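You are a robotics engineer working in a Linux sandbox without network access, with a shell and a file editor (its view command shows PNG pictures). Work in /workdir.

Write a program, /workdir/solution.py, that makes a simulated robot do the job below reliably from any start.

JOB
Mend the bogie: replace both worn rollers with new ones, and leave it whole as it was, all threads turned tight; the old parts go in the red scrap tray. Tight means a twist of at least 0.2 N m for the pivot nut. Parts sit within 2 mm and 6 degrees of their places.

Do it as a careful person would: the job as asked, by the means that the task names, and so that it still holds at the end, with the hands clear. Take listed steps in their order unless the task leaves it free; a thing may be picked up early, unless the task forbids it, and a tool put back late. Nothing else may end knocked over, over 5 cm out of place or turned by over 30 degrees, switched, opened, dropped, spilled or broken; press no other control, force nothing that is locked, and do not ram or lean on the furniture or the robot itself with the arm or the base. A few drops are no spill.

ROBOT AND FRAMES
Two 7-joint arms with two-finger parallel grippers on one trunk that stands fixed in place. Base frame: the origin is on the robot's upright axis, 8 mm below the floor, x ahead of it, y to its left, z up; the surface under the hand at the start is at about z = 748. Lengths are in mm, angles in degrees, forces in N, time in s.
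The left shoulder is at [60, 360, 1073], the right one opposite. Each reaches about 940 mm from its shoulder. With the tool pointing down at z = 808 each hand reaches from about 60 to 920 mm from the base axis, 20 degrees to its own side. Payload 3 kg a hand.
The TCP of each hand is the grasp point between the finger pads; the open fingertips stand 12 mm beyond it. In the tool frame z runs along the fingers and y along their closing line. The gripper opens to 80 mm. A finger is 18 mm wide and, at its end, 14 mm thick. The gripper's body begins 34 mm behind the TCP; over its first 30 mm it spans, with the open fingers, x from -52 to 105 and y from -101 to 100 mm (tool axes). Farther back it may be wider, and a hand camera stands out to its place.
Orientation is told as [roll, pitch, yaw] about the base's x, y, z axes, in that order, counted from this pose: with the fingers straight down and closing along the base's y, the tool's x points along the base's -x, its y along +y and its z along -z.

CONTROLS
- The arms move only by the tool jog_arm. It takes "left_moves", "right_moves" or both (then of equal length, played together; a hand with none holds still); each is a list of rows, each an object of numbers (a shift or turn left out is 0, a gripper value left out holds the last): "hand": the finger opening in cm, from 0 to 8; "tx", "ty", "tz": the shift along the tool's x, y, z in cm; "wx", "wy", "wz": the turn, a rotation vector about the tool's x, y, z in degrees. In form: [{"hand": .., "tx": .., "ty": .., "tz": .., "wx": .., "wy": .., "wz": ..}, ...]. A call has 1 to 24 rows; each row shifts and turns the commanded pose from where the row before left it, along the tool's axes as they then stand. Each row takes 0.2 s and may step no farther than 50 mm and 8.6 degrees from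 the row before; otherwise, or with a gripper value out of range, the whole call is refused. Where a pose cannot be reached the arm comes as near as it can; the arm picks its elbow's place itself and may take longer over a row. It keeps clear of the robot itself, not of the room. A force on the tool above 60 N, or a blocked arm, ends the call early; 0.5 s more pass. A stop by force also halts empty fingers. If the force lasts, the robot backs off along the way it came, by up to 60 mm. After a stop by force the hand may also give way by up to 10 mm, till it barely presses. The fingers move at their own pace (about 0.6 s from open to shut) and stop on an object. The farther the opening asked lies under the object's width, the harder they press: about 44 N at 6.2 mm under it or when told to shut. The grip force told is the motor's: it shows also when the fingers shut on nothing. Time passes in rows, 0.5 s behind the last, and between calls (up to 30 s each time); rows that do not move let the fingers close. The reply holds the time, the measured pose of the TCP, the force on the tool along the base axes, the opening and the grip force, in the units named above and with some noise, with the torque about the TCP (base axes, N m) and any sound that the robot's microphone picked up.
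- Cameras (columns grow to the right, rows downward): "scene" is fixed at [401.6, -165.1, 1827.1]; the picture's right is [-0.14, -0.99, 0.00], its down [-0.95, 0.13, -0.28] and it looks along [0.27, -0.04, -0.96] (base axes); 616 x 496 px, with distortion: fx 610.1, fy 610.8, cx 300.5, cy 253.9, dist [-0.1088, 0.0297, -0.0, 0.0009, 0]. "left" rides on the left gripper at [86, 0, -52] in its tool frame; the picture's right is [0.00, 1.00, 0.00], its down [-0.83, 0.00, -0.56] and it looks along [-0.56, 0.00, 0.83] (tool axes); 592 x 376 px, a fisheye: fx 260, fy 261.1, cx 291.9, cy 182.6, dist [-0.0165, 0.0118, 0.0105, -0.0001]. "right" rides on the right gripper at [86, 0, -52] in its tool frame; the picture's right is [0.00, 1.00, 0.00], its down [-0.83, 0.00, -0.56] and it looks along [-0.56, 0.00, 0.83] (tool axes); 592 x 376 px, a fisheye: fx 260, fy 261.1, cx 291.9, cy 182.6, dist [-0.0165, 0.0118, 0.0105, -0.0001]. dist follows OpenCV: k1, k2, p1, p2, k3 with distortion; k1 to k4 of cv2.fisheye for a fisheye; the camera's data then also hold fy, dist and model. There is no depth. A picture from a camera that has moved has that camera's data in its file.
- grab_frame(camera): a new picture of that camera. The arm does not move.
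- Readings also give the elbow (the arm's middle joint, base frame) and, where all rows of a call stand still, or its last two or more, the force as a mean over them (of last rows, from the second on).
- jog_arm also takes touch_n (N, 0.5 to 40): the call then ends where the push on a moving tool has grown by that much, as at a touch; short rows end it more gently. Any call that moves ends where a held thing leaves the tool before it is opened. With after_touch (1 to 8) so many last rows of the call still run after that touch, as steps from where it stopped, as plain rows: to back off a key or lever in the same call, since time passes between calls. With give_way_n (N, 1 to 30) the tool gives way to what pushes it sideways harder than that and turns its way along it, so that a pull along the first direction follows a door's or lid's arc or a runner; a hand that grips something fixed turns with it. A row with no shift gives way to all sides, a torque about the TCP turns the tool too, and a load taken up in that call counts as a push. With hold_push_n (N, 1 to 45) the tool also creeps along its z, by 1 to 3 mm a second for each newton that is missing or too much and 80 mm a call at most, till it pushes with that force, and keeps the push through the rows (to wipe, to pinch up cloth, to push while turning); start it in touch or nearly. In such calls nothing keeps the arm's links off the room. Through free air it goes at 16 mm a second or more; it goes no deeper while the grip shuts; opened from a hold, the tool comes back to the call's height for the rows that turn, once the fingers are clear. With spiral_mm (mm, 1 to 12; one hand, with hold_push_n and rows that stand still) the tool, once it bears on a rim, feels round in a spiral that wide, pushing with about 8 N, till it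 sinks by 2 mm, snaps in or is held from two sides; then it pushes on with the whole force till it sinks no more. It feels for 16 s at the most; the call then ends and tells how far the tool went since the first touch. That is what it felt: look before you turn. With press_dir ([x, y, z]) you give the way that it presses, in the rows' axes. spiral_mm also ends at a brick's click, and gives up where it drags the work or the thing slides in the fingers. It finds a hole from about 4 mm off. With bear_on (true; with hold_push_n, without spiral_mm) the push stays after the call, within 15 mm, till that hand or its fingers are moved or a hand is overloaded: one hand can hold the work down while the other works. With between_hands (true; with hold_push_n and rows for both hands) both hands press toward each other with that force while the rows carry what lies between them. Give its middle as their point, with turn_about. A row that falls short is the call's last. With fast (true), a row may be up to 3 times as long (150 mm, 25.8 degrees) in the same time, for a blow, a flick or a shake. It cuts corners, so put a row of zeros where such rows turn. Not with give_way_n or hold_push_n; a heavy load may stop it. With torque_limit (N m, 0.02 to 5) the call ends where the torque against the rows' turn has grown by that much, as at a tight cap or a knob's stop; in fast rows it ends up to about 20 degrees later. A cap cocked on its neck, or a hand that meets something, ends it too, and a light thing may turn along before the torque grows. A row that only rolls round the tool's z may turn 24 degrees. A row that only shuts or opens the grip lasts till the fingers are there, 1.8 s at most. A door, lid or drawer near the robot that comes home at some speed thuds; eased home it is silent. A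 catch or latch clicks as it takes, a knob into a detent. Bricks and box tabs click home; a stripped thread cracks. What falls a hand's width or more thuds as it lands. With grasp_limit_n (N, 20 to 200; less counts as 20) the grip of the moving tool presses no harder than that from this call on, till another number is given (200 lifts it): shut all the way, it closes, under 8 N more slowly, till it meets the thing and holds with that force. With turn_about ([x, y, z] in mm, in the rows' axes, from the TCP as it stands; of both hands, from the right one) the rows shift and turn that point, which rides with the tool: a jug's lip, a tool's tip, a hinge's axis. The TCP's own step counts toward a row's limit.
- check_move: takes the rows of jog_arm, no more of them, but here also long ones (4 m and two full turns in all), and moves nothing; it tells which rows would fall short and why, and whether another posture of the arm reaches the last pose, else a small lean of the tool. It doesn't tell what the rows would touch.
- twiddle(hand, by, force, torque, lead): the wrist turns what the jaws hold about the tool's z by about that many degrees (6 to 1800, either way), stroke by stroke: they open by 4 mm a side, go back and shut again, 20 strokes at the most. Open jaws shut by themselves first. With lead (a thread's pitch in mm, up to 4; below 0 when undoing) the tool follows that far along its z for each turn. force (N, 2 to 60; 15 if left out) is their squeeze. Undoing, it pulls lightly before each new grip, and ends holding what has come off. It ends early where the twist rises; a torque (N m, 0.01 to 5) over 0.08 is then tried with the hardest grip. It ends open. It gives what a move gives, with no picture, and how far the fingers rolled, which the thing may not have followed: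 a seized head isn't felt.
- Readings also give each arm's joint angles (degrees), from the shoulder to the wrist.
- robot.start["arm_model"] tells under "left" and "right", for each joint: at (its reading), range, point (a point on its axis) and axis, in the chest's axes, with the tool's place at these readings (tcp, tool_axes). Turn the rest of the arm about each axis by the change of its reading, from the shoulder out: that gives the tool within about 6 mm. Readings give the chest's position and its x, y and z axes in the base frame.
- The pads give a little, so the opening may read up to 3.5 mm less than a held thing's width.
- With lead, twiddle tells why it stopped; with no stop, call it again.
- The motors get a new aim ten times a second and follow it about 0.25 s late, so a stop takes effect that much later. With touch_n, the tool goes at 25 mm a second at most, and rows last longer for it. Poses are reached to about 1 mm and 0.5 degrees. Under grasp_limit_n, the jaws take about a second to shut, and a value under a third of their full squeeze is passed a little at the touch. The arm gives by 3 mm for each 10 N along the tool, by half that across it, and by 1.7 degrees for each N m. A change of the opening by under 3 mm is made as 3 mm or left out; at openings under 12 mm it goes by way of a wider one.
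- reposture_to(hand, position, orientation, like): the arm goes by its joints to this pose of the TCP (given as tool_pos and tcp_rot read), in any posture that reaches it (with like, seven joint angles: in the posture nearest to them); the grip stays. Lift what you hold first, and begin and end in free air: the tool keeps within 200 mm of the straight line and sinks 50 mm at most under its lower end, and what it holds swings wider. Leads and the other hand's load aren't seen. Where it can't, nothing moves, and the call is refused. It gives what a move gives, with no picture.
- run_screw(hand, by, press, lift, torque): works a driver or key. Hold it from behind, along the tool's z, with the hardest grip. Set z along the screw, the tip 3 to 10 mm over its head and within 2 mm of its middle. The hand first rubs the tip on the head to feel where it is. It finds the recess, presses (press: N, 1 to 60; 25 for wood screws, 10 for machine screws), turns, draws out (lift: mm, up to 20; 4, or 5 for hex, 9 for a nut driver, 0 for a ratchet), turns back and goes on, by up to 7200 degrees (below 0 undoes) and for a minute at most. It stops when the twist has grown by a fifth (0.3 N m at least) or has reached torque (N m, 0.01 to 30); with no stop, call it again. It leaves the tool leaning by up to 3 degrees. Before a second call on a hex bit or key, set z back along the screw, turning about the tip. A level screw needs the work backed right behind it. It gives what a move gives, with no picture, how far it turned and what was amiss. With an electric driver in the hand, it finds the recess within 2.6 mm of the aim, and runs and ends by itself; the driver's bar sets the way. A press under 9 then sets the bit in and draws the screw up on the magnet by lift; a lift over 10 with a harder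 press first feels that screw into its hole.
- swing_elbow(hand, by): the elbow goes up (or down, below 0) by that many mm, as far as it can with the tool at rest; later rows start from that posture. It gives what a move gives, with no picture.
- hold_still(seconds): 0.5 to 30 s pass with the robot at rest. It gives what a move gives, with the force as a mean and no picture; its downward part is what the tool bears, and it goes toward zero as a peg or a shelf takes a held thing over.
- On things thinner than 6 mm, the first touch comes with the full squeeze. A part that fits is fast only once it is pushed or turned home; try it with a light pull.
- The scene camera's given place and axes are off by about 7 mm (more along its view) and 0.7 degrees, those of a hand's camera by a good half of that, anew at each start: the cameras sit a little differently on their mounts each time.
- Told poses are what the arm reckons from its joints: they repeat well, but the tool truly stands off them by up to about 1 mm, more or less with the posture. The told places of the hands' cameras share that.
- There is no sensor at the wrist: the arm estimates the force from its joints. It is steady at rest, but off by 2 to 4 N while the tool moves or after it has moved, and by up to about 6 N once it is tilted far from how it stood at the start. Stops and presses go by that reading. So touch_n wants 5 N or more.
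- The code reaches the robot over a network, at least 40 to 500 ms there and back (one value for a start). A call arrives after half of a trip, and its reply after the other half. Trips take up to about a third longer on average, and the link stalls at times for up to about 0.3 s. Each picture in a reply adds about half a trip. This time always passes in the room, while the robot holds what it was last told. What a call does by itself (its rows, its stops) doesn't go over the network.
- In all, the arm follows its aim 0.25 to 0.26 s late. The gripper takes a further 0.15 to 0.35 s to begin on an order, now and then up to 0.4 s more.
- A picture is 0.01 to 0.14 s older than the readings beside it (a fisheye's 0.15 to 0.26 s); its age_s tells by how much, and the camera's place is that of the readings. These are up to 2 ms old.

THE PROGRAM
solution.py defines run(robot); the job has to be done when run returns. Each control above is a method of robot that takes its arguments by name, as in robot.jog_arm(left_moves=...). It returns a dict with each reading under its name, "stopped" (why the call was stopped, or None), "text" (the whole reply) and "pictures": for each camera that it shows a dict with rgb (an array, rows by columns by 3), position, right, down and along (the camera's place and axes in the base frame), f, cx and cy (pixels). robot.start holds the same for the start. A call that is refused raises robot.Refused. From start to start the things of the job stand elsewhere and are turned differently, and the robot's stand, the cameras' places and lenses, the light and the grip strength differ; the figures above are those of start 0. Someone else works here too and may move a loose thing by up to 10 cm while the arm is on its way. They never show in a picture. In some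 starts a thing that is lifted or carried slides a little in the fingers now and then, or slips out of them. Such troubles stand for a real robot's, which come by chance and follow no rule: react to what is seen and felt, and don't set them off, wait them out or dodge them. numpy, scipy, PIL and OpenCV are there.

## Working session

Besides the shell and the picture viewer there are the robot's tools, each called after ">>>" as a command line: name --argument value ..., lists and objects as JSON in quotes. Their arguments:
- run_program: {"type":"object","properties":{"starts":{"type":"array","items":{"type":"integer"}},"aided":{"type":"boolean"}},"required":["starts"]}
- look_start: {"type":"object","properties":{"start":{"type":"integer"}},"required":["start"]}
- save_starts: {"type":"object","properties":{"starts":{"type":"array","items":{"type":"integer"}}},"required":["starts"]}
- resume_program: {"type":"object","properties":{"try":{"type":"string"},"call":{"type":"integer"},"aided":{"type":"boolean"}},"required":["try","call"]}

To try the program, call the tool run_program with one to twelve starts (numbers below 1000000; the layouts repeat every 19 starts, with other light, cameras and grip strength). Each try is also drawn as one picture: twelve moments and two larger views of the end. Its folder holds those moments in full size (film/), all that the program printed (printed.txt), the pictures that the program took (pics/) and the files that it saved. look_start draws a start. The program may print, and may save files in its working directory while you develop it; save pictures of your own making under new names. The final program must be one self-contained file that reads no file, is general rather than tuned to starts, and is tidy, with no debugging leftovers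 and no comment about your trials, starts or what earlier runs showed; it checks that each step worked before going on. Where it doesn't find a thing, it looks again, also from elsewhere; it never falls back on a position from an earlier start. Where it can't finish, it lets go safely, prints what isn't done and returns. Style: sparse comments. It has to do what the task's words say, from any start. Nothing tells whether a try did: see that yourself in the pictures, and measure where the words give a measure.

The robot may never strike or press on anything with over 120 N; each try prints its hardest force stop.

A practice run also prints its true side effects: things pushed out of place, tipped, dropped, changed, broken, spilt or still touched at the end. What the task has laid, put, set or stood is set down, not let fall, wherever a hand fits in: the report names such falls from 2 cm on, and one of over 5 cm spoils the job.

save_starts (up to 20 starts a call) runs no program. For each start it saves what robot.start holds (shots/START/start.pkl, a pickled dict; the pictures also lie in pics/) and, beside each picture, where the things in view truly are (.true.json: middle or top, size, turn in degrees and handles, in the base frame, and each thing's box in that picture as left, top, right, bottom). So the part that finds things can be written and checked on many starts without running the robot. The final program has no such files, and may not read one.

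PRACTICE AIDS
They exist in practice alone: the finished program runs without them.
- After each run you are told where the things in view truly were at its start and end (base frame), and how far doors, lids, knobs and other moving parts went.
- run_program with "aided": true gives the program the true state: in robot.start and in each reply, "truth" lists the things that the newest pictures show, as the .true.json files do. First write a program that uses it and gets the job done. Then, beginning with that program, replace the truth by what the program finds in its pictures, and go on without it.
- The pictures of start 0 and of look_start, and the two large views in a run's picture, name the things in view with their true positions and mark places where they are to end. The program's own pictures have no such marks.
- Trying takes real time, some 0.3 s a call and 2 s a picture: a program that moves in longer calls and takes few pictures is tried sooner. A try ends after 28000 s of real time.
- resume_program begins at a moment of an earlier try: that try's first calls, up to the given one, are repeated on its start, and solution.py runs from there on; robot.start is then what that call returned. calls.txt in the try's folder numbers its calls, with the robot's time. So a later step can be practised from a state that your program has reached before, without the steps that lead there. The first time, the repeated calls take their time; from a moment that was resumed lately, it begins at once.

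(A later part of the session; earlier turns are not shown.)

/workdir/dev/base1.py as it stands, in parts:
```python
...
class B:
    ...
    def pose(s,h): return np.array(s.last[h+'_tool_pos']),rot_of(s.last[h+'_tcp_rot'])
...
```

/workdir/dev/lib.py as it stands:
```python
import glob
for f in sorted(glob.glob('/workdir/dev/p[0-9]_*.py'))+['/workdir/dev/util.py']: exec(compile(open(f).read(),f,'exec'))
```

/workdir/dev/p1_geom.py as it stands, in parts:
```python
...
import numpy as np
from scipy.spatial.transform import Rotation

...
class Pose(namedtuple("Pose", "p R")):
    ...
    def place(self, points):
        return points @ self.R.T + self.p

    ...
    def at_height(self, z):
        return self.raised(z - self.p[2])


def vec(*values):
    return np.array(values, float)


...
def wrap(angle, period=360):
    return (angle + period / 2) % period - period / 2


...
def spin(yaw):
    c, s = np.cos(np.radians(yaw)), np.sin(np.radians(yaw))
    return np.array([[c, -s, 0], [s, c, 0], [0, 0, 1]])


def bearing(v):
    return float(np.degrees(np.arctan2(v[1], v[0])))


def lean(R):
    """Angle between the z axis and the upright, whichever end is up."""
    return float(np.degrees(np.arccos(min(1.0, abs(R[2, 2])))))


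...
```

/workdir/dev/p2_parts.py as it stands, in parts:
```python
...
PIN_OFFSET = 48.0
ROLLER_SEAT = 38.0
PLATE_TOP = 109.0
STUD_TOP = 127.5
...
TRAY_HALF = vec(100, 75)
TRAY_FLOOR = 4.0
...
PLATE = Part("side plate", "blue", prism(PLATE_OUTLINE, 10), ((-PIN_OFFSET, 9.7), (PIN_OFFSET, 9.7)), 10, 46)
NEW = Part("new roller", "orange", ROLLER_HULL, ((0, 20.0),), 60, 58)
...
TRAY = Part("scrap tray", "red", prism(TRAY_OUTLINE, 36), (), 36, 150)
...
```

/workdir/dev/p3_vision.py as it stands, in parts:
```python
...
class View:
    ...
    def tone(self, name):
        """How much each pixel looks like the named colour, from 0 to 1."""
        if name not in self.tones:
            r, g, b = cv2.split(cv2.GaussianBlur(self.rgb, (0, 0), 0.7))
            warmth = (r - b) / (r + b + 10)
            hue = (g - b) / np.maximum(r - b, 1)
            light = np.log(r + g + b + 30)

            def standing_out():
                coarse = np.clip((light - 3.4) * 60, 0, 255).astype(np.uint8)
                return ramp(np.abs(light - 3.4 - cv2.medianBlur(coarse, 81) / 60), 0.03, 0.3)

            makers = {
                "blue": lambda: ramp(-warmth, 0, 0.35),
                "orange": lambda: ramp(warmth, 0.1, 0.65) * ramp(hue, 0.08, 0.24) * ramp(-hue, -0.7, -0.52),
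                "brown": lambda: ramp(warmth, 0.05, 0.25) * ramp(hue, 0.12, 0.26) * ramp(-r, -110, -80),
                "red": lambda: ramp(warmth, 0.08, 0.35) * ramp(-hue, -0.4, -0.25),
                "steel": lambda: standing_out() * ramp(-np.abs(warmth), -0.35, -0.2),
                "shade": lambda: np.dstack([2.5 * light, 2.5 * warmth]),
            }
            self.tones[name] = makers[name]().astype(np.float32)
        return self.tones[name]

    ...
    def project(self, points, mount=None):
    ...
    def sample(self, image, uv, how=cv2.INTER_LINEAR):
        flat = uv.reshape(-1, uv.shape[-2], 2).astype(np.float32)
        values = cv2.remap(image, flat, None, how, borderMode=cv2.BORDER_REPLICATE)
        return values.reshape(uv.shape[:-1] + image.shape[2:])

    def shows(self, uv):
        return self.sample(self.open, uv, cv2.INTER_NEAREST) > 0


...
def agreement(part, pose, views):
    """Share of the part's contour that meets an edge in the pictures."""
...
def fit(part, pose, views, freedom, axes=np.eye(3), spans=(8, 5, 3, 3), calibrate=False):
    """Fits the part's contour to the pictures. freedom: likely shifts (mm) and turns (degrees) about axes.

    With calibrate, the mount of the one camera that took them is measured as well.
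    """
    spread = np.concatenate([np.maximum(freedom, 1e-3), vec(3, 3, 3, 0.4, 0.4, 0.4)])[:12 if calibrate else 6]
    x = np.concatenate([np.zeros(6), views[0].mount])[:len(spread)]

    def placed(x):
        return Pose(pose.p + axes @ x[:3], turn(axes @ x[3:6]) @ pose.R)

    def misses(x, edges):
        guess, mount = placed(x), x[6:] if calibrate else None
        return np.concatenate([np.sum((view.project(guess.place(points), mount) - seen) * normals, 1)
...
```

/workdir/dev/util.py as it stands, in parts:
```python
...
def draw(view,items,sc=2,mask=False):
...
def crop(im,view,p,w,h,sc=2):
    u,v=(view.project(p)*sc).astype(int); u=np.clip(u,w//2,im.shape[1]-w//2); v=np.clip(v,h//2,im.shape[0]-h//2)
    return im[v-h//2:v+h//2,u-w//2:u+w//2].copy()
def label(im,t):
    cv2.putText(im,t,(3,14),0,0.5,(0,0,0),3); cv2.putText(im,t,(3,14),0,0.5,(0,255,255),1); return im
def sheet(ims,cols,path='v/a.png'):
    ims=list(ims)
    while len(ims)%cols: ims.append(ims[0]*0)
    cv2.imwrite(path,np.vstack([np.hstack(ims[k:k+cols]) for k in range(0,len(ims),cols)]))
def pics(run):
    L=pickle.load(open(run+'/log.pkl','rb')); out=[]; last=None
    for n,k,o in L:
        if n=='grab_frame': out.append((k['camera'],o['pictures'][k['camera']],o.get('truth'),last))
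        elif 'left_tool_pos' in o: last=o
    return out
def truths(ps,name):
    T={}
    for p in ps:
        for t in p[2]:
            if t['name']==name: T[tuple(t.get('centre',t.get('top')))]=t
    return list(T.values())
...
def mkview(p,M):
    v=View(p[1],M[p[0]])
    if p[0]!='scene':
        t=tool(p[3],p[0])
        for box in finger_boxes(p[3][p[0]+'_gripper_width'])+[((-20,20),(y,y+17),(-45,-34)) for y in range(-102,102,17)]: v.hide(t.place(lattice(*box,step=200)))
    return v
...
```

View /workdir/v/a.png

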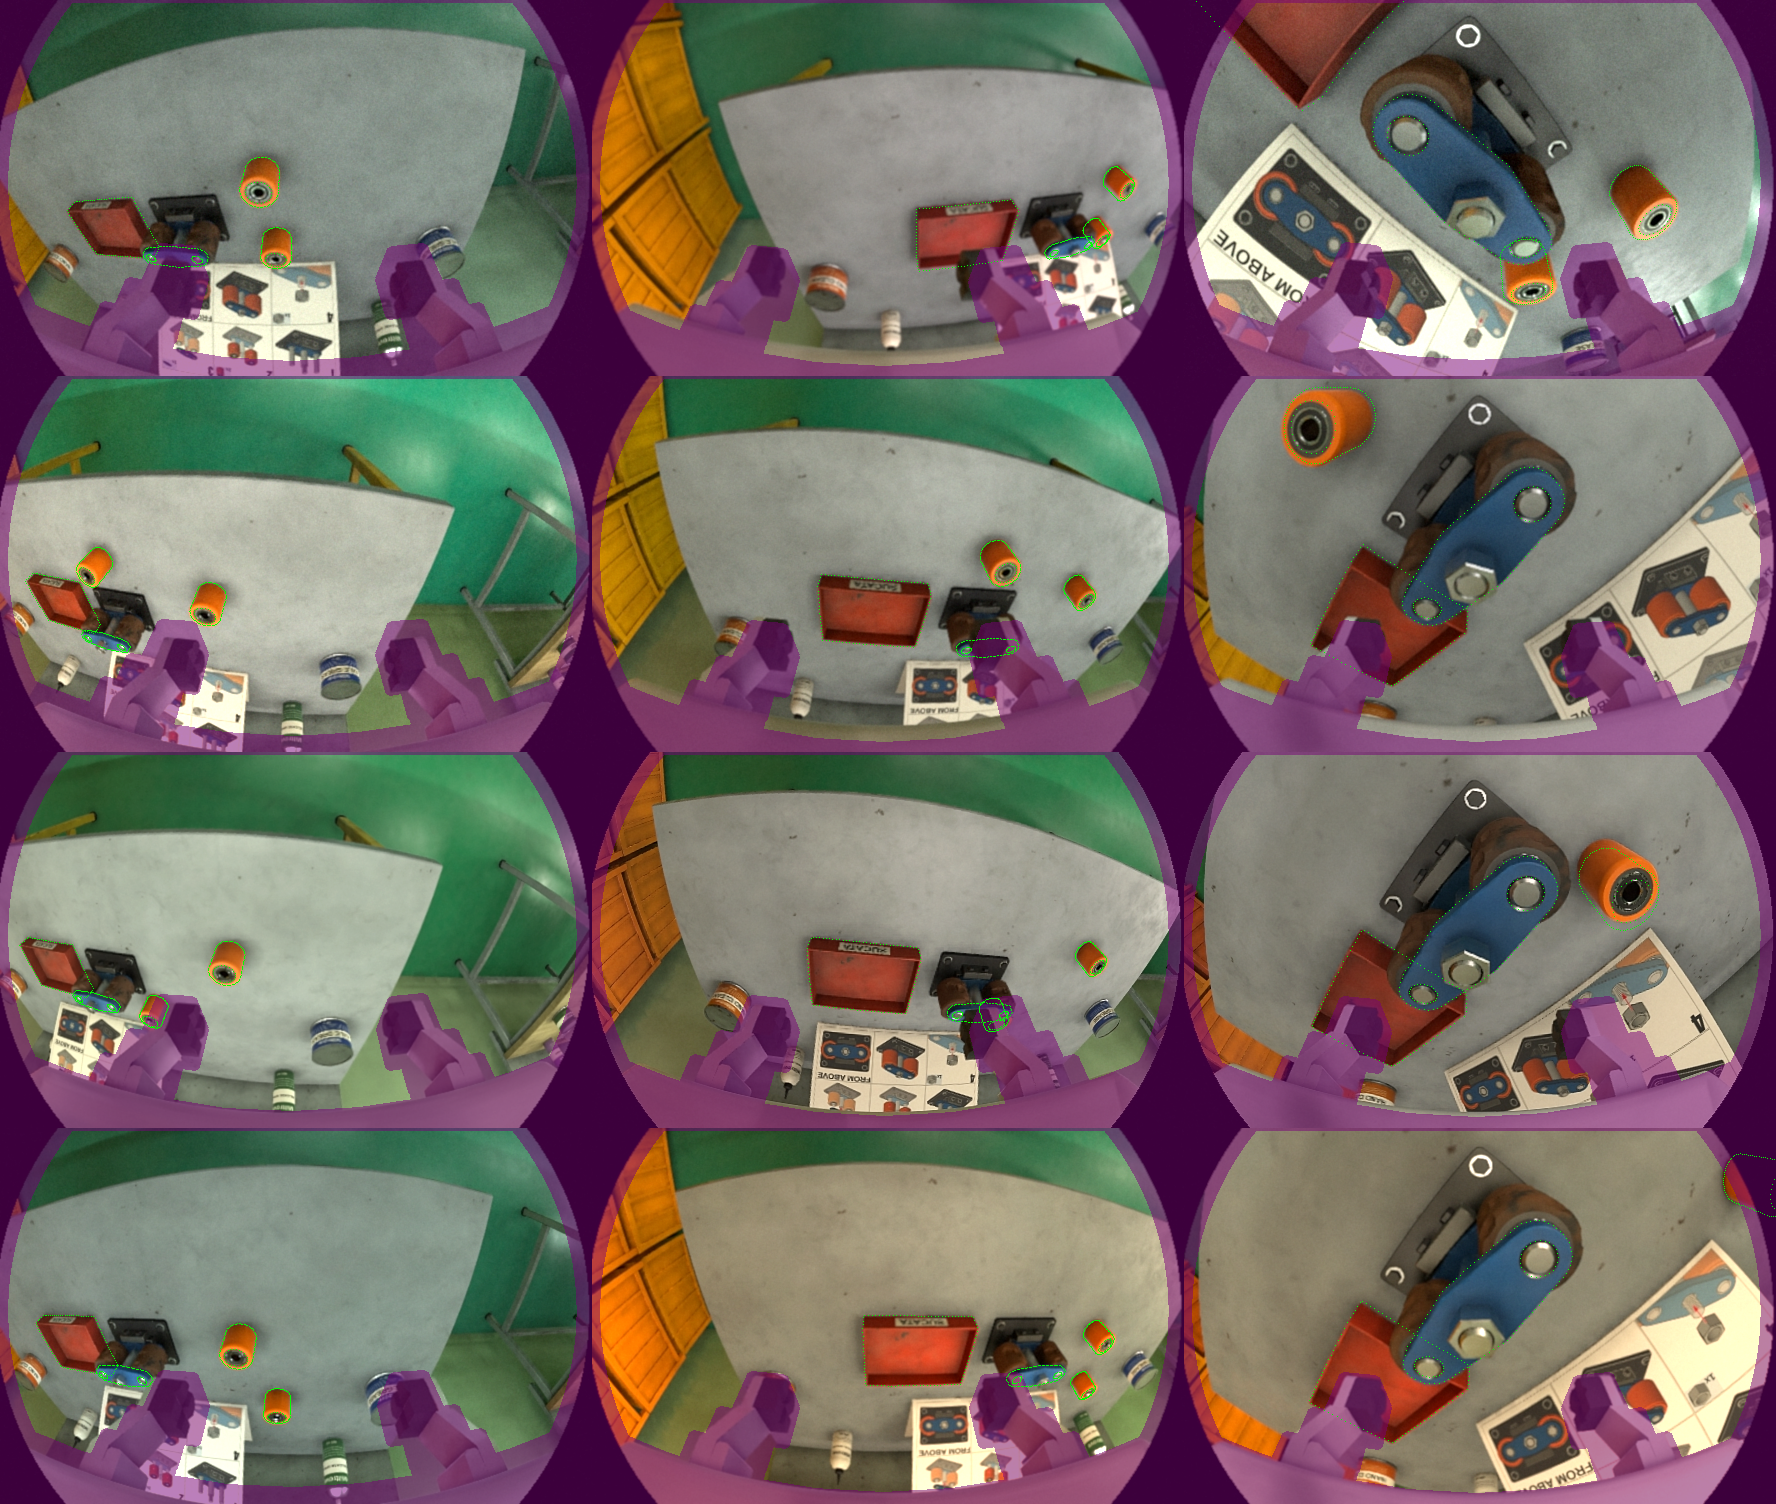

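```bash
cd /workdir; python3 - <<'E'
s=open('dev/p3_vision.py').read()
s=s.replace("vec(3, 3, 3, 0.4, 0.4, 0.4)","vec(2.5, 2.5, 6, 0.35, 0.35, 0.35)")
s=s.replace('''            makers = {
''','''            def plain():
                smooth = cv2.medianBlur(light, 5)
                even = cv2.morphologyEx(smooth, cv2.MORPH_GRADIENT, np.ones((5, 5))) < 0.2
                tint = cv2.blur(np.dstack([warmth, (2 * g - r - b) / (2 * g + r + b + 20)]), (5, 5))
                return even & (np.abs(tint).max(2) < 0.08) & (np.abs(smooth - np.log(330)) < 0.7)

            makers = {
                "bench": plain,
''')
s+='''class BenchMap:
    """Tells how far a point is from the bench's edge and from things that are not part of the job."""
    STEP = 5.0
    CORNER = vec(250, -800)

    def __init__(self, views, z, solids, middle):
        xs, ys = (self.CORNER[k] + self.STEP * np.arange(n) for k, n in enumerate((200, 320)))
        points = np.stack([*np.meshgrid(xs, ys, indexing="ij"), np.full((len(xs), len(ys)), z)], -1)
        bare = gaps(points.reshape(-1, 3), solids).min(1).reshape(points.shape[:2]) < 30
        for view in views:
            uv = view.project(points)
            seen = view.shows(uv) & (view.sample(view.tone("bench"), uv) > 0.5)
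            bare |= ndimage.binary_opening(seen, np.ones((5, 5)))
        patches = ndimage.label(ndimage.binary_opening(bare, np.ones((5, 5))))[0]
        bench = patches == patches[self.cell(middle)]
        holes, count = ndimage.label(~bench)
        bench |= (np.bincount(holes.ravel()) * self.STEP ** 2 < 2500)[holes]
        self.distance = self.STEP * (ndimage.distance_transform_edt(bench) - ndimage.distance_transform_edt(~bench))

    def cell(self, points):
        index = np.clip(np.rint((points[..., :2] - self.CORNER) / self.STEP).astype(int), 0, [199, 319])
        return index[..., 0], index[..., 1]

    def room(self, points):
        return self.distance[self.cell(points)]


'''
open('dev/p3_vision.py','w').write(s)
s=open('dev/p1_geom.py').read()
s=s.replace("from scipy.spatial","from scipy import ndimage\nfrom scipy.spatial")
open('dev/p1_geom.py','w').write(s)
s=open('dev/p2_parts.py').read()
s+='''def solid(pose, top, radius, half=(0, 0), offset=(0, 0)):
    """An upright block with round corners, as a row of numbers."""
    yaw = bearing(pose.R[:, 0])
    x, y, _ = pose.p + spin(yaw) @ vec(*offset, 0)
    return [x, y, np.cos(np.radians(yaw)), np.sin(np.radians(yaw)), *half, radius, top]


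def gaps(points, solids):
    """Level distance of each point from each solid."""
    x, y, c, s, half_x, half_y, radius, _ = np.array(solids).T
    dx, dy = points[:, :1] - x, points[:, 1:2] - y
    return np.hypot(np.maximum(np.abs(c * dx + s * dy) - half_x, 0),
                    np.maximum(np.abs(c * dy - s * dx) - half_y, 0)) - radius


def solids_of(part, pose):
    top = pose.place(part.hull)[:, 2].max()
    if part is TRAY:
        walls = [solid(pose, top, 2, TRAY_HALF * along, (TRAY_HALF - 2) * along[::-1] * side)
                 for along in np.eye(2) for side in (-1, 1)]
        return walls + [solid(pose, top - part.height + TRAY_FLOOR, 0, TRAY_HALF)]
    if part is PLATE:
        return [solid(pose, top, 21, (PIN_OFFSET - 4, 0))]
    radius = np.hypot(*part.hull[:, :2].T).max()
    return [solid(pose, top, radius) if lean(pose.R) < 45 else solid(pose, top, 0, (radius, part.height / 2))]


def frame_solids(bogie):
    """The fixed parts of the bogie, whose pose lies on the bench under the stud."""
    z = bogie.p[2]
    pins = [solid(bogie, z + PLATE_TOP, 9, offset=(side * PIN_OFFSET, 0)) for side in (-1, 1)]
    return pins + [solid(bogie, z + STUD_TOP, 9), solid(bogie, z + ROLLER_SEAT, 21, (PIN_OFFSET, 0)),
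                   solid(bogie, z + 26, 0, (35, 42)), solid(bogie, z + 16, 5, (72, 55))]


'''
open('dev/p2_parts.py','w').write(s)
E
cat > dev/t.py <<'E'
from lib import *
ims=[]
for run in sorted(glob.glob('runs/009_*')):
    ps=pics(run); t=truths(ps,'side plate')[0]; M={c:np.zeros(6) for c in('left','right','scene')}
    V=[mkview(p,M) for p in ps]; T=t['centre'][2]-104
    f=Pose(np.array(t['centre']),spin(t['yaw'])); main=V[6:13]
    f=fit(PLATE,f,main,[20,20,0,0,0,10],spans=(20,14,8,5,3,3),calibrate=True)
    fit(PLATE,f,V[3:5],[0.3,0.3,0.3,0,0,0],spans=(14,8,5,3,3),calibrate=True)
    V=[mkview(p,M) for p in ps]
    bog=f.at_height(T); S=frame_solids(bog)
    for part,nm in ((NEW,'new roller'),(TRAY,'red steel tray')):
        for x in truths(ps,nm): S+=solids_of(part,Pose(np.array(x['centre']),spin(x['yaw'])))
    t0=time.time(); bm=BenchMap(V[:2]+V[3:5]+V[6:10],T,S,bog.p); print(time.time()-t0)
    xs,ys=(bm.CORNER[k]+2.5*np.arange(n) for k,n in enumerate((400,640)))
    P=np.stack([*np.meshgrid(xs,ys,indexing='ij'),np.full((400,640),T)],-1)
    im=np.hstack([V[k].sample(V[k].rgb,V[k].project(P))[:,sl] for k,sl in((1,slice(0,320)),(0,slice(320,640)))])
    im=np.clip(im*1.2,0,255).astype(np.uint8); r=bm.room(P); im[r<0]=im[r<0]//2+np.array([0,0,110],np.uint8)
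    ims.append(im[::-1,::-1,::-1])
sheet(ims,3)
E
python3 dev/t.py
```

```text
0.14719939231872559
0.13352560997009277
0.13753652572631836
0.1362929344177246
0.1337728500366211
0.13432073593139648
0.13799500465393066
0.13858675956726074
```

View /workdir/v/a.png

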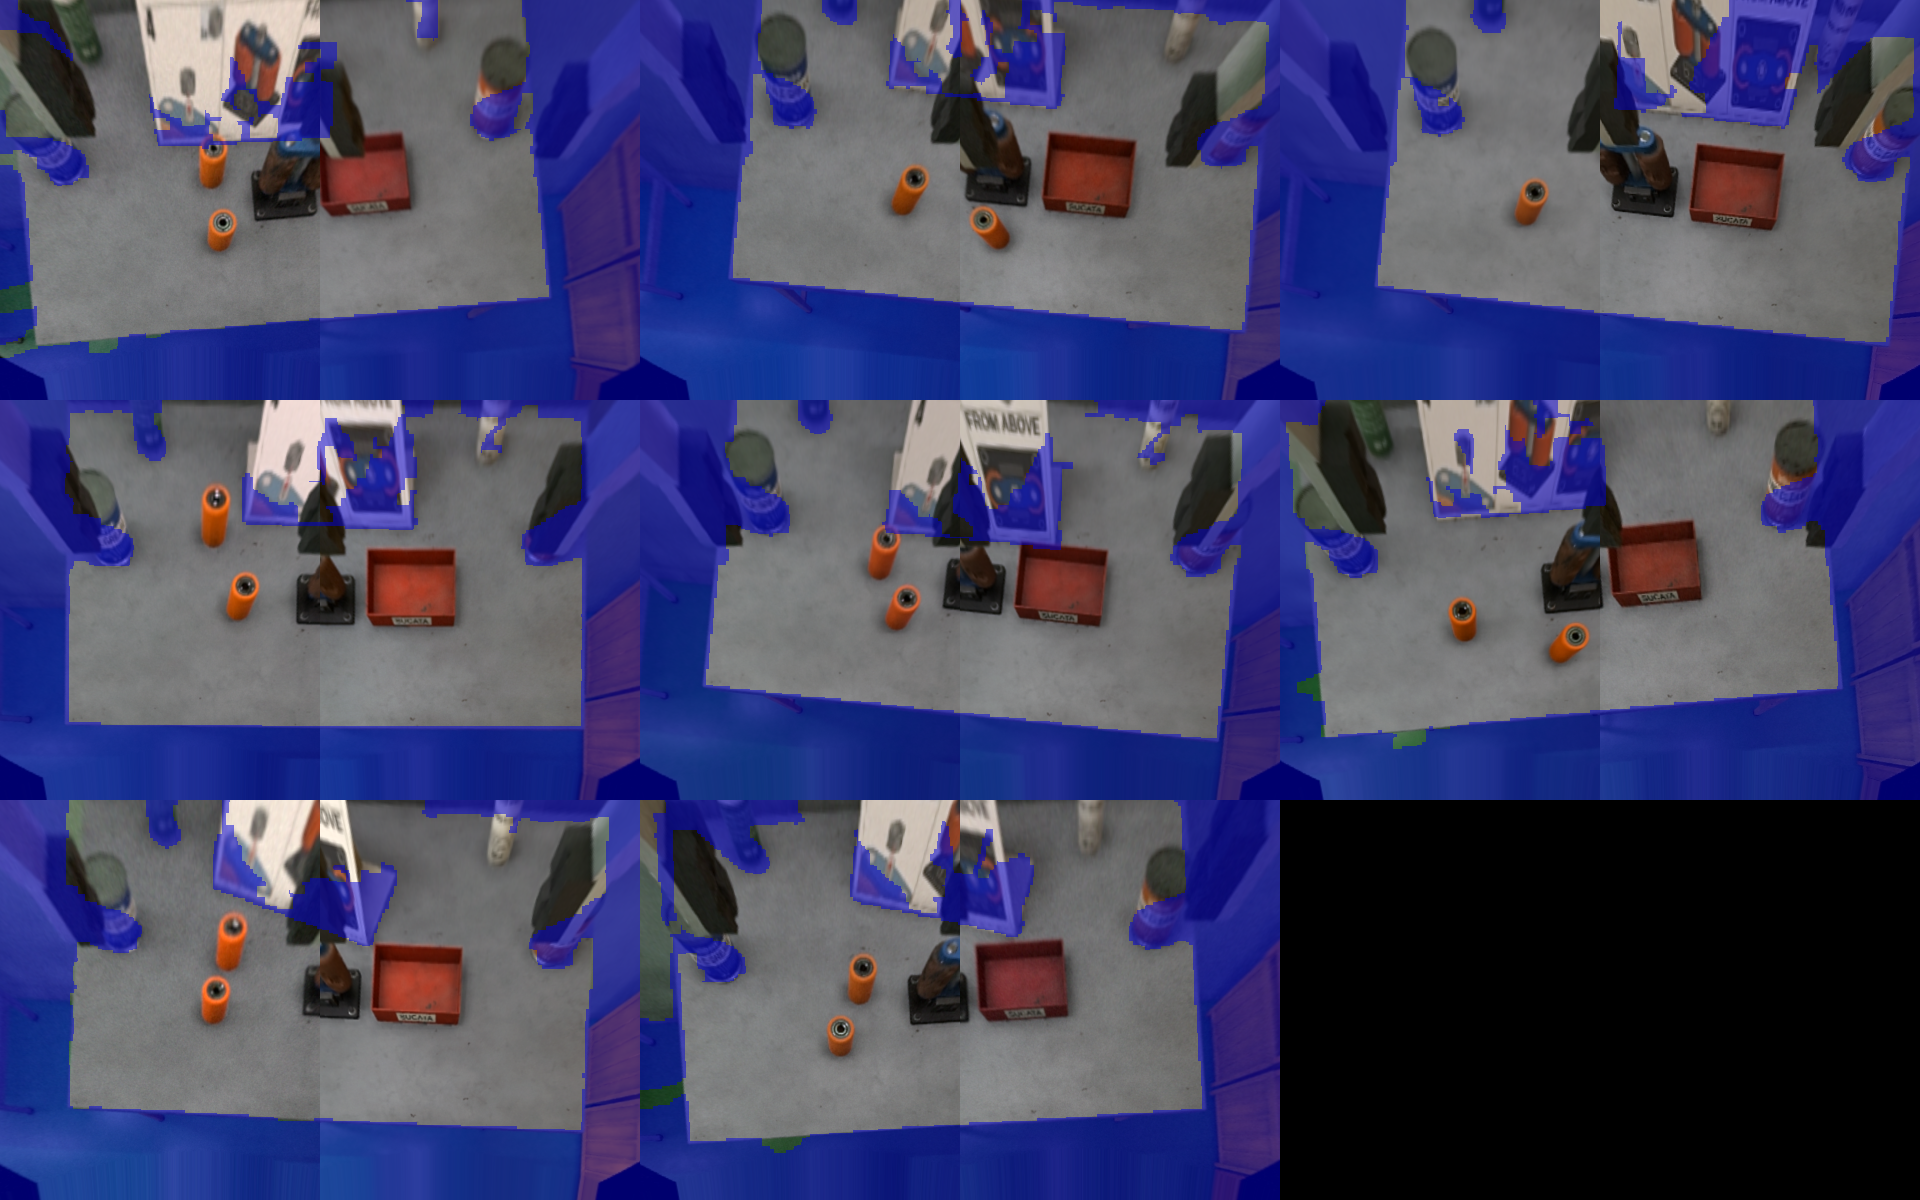

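```bash
cd /workdir; python3 - <<'E'
s=open('dev/p3_vision.py').read()
s=s.replace('''            bare |= ndimage.binary_opening(seen, np.ones((5, 5)))
''','''            patches = ndimage.label(ndimage.binary_opening(seen, np.ones((5, 5))))[0]
            bare |= np.isin(patches, patches[(patches > 0) & (points[..., 0] < middle[0])])
''')
s=s.replace("holes, count = ndimage.label(~bench)","holes = ndimage.label(~bench)[0]")
open('dev/p3_vision.py','w').write(s)
E
python3 dev/t.py
```

```text
0.1415109634399414
0.1370706558227539
0.13777565956115723
0.13823676109313965
0.1395723819732666
0.13870501518249512
0.1372542381286621
0.1417078971862793
```

View /workdir/v/a.png

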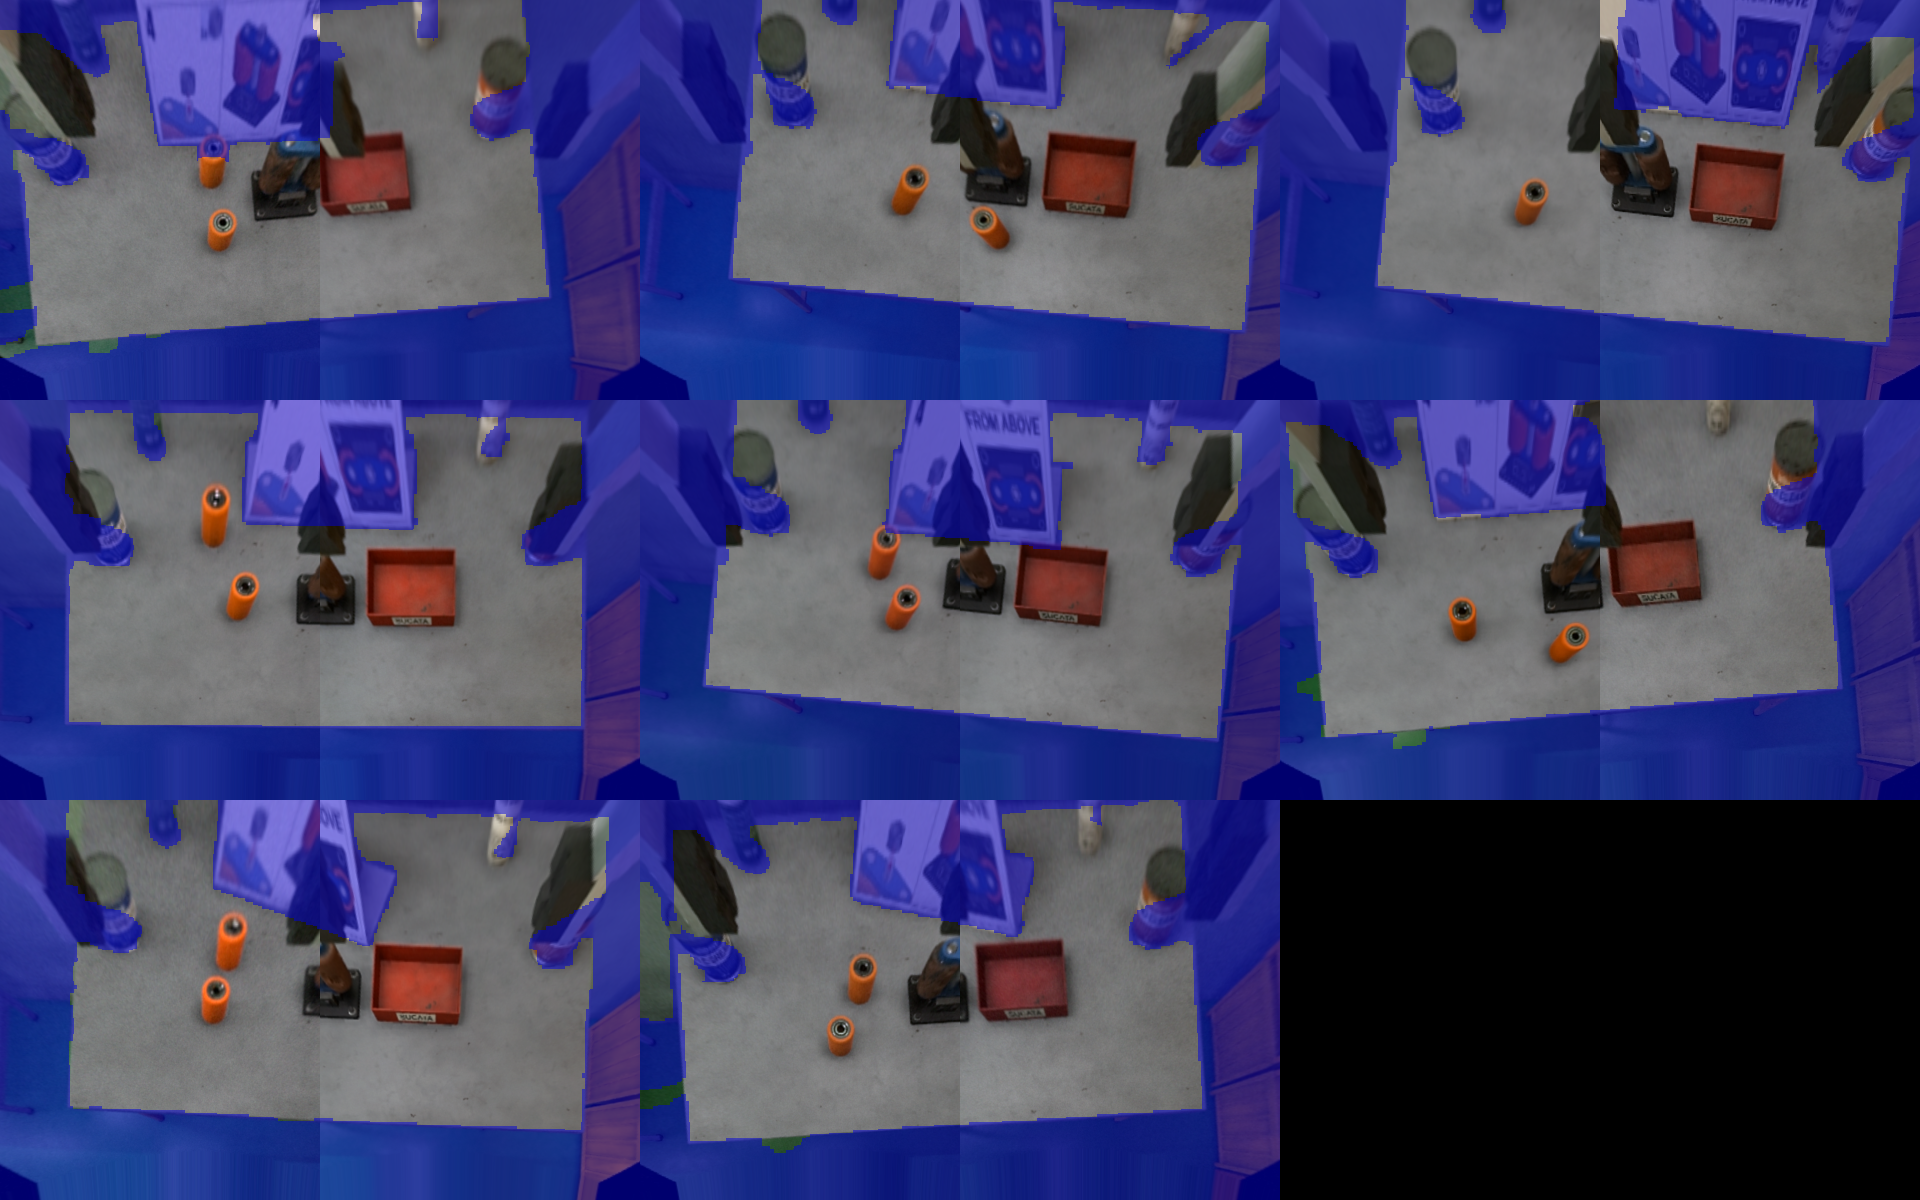

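```bash
cd /workdir; cat > dev/t.py <<'E'
from lib import *
ims=[]
SN=NUT._replace(rims=())
def nut_on_stud(bog,views):
    best=[]
    for gap in (0,3,6,9,12,15):
        for yaw in range(0,60,12):
            g=Pose(bog.p+UP*(PLATE_TOP+7.5+gap),spin(yaw))
            p=fit(SN,g,views,[0.3,0.3,3,0,0,10],spans=(4,3,3))
            best.append((agreement(SN,p,views),p))
    return sorted(best,key=lambda x:-x[0])
for run in sorted(glob.glob('runs/009_*')):
    ps=pics(run); t=truths(ps,'side plate')[0]; M={c:np.zeros(6) for c in('left','right','scene')}
    V=[mkview(p,M) for p in ps]; T=t['centre'][2]-104
    f=Pose(np.array(t['centre']),spin(t['yaw'])); main=V[6:13]
    f=fit(PLATE,f,main,[20,20,0,0,0,10],spans=(20,14,8,5,3,3),calibrate=True)
    V=[mkview(p,M) for p in ps]; bog=f.at_height(T); n=truths(ps,'pivot nut')[0]
    print(run,n['centre'][2]-7.5-T-109)
    for k in range(6,13):
        t0=time.time(); r=nut_on_stud(bog,[V[k]]); a,p=r[0]
        sec=[x for x in r if abs(wrap(bearing(x[1].R[:,0])-bearing(p.R[:,0]),60))>8 or abs(x[1].p[2]-p.p[2])>2][0]
        print('  ',k,'%.2f (%.2f) dz %.1f dyaw %.1f'%(a,sec[0],p.p[2]-n['centre'][2],wrap(bearing(p.R[:,0])-n['yaw'],60)),'%.1fs'%(time.time()-t0),end=';')
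        ims.append(crop(draw(V[k],[(SN,p)],3),V[k],p.p,260,220,3))
    print()
sheet(ims,7)
E
python3 dev/t.py
```

```text
runs/009_start1 -0.5
   6 0.80 (0.77) dz -1.1 dyaw -13.4 0.1s;   7 0.91 (0.88) dz 0.1 dyaw 0.8 0.1s;   8 0.84 (0.61) dz 0.8 dyaw -1.6 0.1s;   9 1.00 (0.83) dz -0.2 dyaw -0.3 0.1s;   10 0.90 (0.77) dz -0.2 dyaw -1.5 0.1s;   11 0.82 (0.68) dz 1.7 dyaw -7.6 0.1s;   12 0.93 (0.88) dz 0.5 dyaw 4.2 0.1s;
runs/009_start10 4.5
   6 0.69 (0.61) dz 0.2 dyaw -4.7 0.1s;   7 0.92 (0.80) dz 0.3 dyaw -0.3 0.1s;   8 0.97 (0.71) dz -0.3 dyaw -1.9 0.1s;   9 0.96 (0.93) dz -0.0 dyaw -1.1 0.1s;   10 0.90 (0.71) dz -0.2 dyaw -2.4 0.1s;   11 0.94 (0.78) dz -0.9 dyaw -2.7 0.1s;   12 0.63 (0.63) dz -5.8 dyaw 24.0 0.1s;
runs/009_start13 2.5
   6 0.82 (0.71) dz -3.6 dyaw -4.4 0.1s;   7 0.83 (0.82) dz 0.7 dyaw -0.2 0.1s;   8 0.95 (0.73) dz 0.2 dyaw 0.9 0.1s;   9 0.84 (0.83) dz 0.1 dyaw -2.9 0.1s;   10 0.95 (0.61) dz -0.1 dyaw 2.3 0.1s;   11 0.93 (0.87) dz 0.5 dyaw -2.4 0.1s;   12 0.82 (0.71) dz 0.2 dyaw -0.2 0.1s;
runs/009_start17 0.5
   6 0.76 (0.56) dz -0.5 dyaw 3.3 0.1s;   7 0.83 (0.61) dz 1.0 dyaw -2.0 0.1s;   8 0.84 (0.70) dz 0.0 dyaw -2.3 0.1s;   9 0.97 (0.81) dz -0.0 dyaw -2.1 0.1s;   10 0.93 (0.82) dz 0.1 dyaw -2.1 0.1s;   11 0.91 (0.84) dz 1.0 dyaw -4.6 0.1s;   12 0.62 (0.60) dz -0.0 dyaw 6.8 0.1s;
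runs/009_start2 0.5
   6 0.97 (0.79) dz -1.4 dyaw -0.5 0.1s;   7 0.86 (0.84) dz -0.0 dyaw 0.3 0.1s;   8 0.91 (0.85) dz -0.1 dyaw 3.1 0.1s;   9 0.92 (0.74) dz -0.3 dyaw -0.1 0.1s;   10 0.96 (0.89) dz -0.2 dyaw 0.8 0.1s;   11 0.88 (0.72) dz 0.6 dyaw -2.1 0.1s;   12 0.95 (0.89) dz -0.2 dyaw 0.7 0.1s;
runs/009_start3 0.5
   6 0.71 (0.63) dz -2.3 dyaw -8.8 0.1s;   7 0.91 (0.87) dz -0.4 dyaw 1.0 0.1s;   8 0.95 (0.77) dz -0.2 dyaw 0.0 0.1s;   9 1.00 (0.89) dz -0.6 dyaw -0.5 0.1s;   10 0.95 (0.92) dz 0.5 dyaw -2.6 0.1s;   11 0.86 (0.81) dz 0.5 dyaw 0.4 0.1s;   12 0.92 (0.90) dz -0.0 dyaw -0.5 0.1s;
runs/009_start5 4.5
   6 0.84 (0.72) dz -1.4 dyaw -1.4 0.1s;   7 0.78 (0.77) dz -0.4 dyaw 1.0 0.1s;   8 0.87 (0.76) dz -0.9 dyaw 2.8 0.1s;   9 0.92 (0.80) dz -1.1 dyaw 0.0 0.1s;   10 0.92 (0.67) dz -1.6 dyaw -1.7 0.1s;   11 0.93 (0.92) dz -0.7 dyaw 5.4 0.1s;   12 0.73 (0.60) dz -1.1 dyaw -4.1 0.1s;
runs/009_start6 1.5
   6 0.83 (0.70) dz -1.0 dyaw 0.7 0.1s;   7 0.91 (0.86) dz -1.1 dyaw 1.0 0.1s;   8 0.79 (0.74) dz -0.9 dyaw 0.3 0.1s;   9 0.98 (0.82) dz -0.9 dyaw -0.7 0.1s;   10 0.84 (0.82) dz -0.7 dyaw 4.2 0.1s;   11 0.90 (0.85) dz 0.2 dyaw -6.4 0.1s;   12 0.91 (0.90) dz -0.5 dyaw -4.6 0.1s;
```

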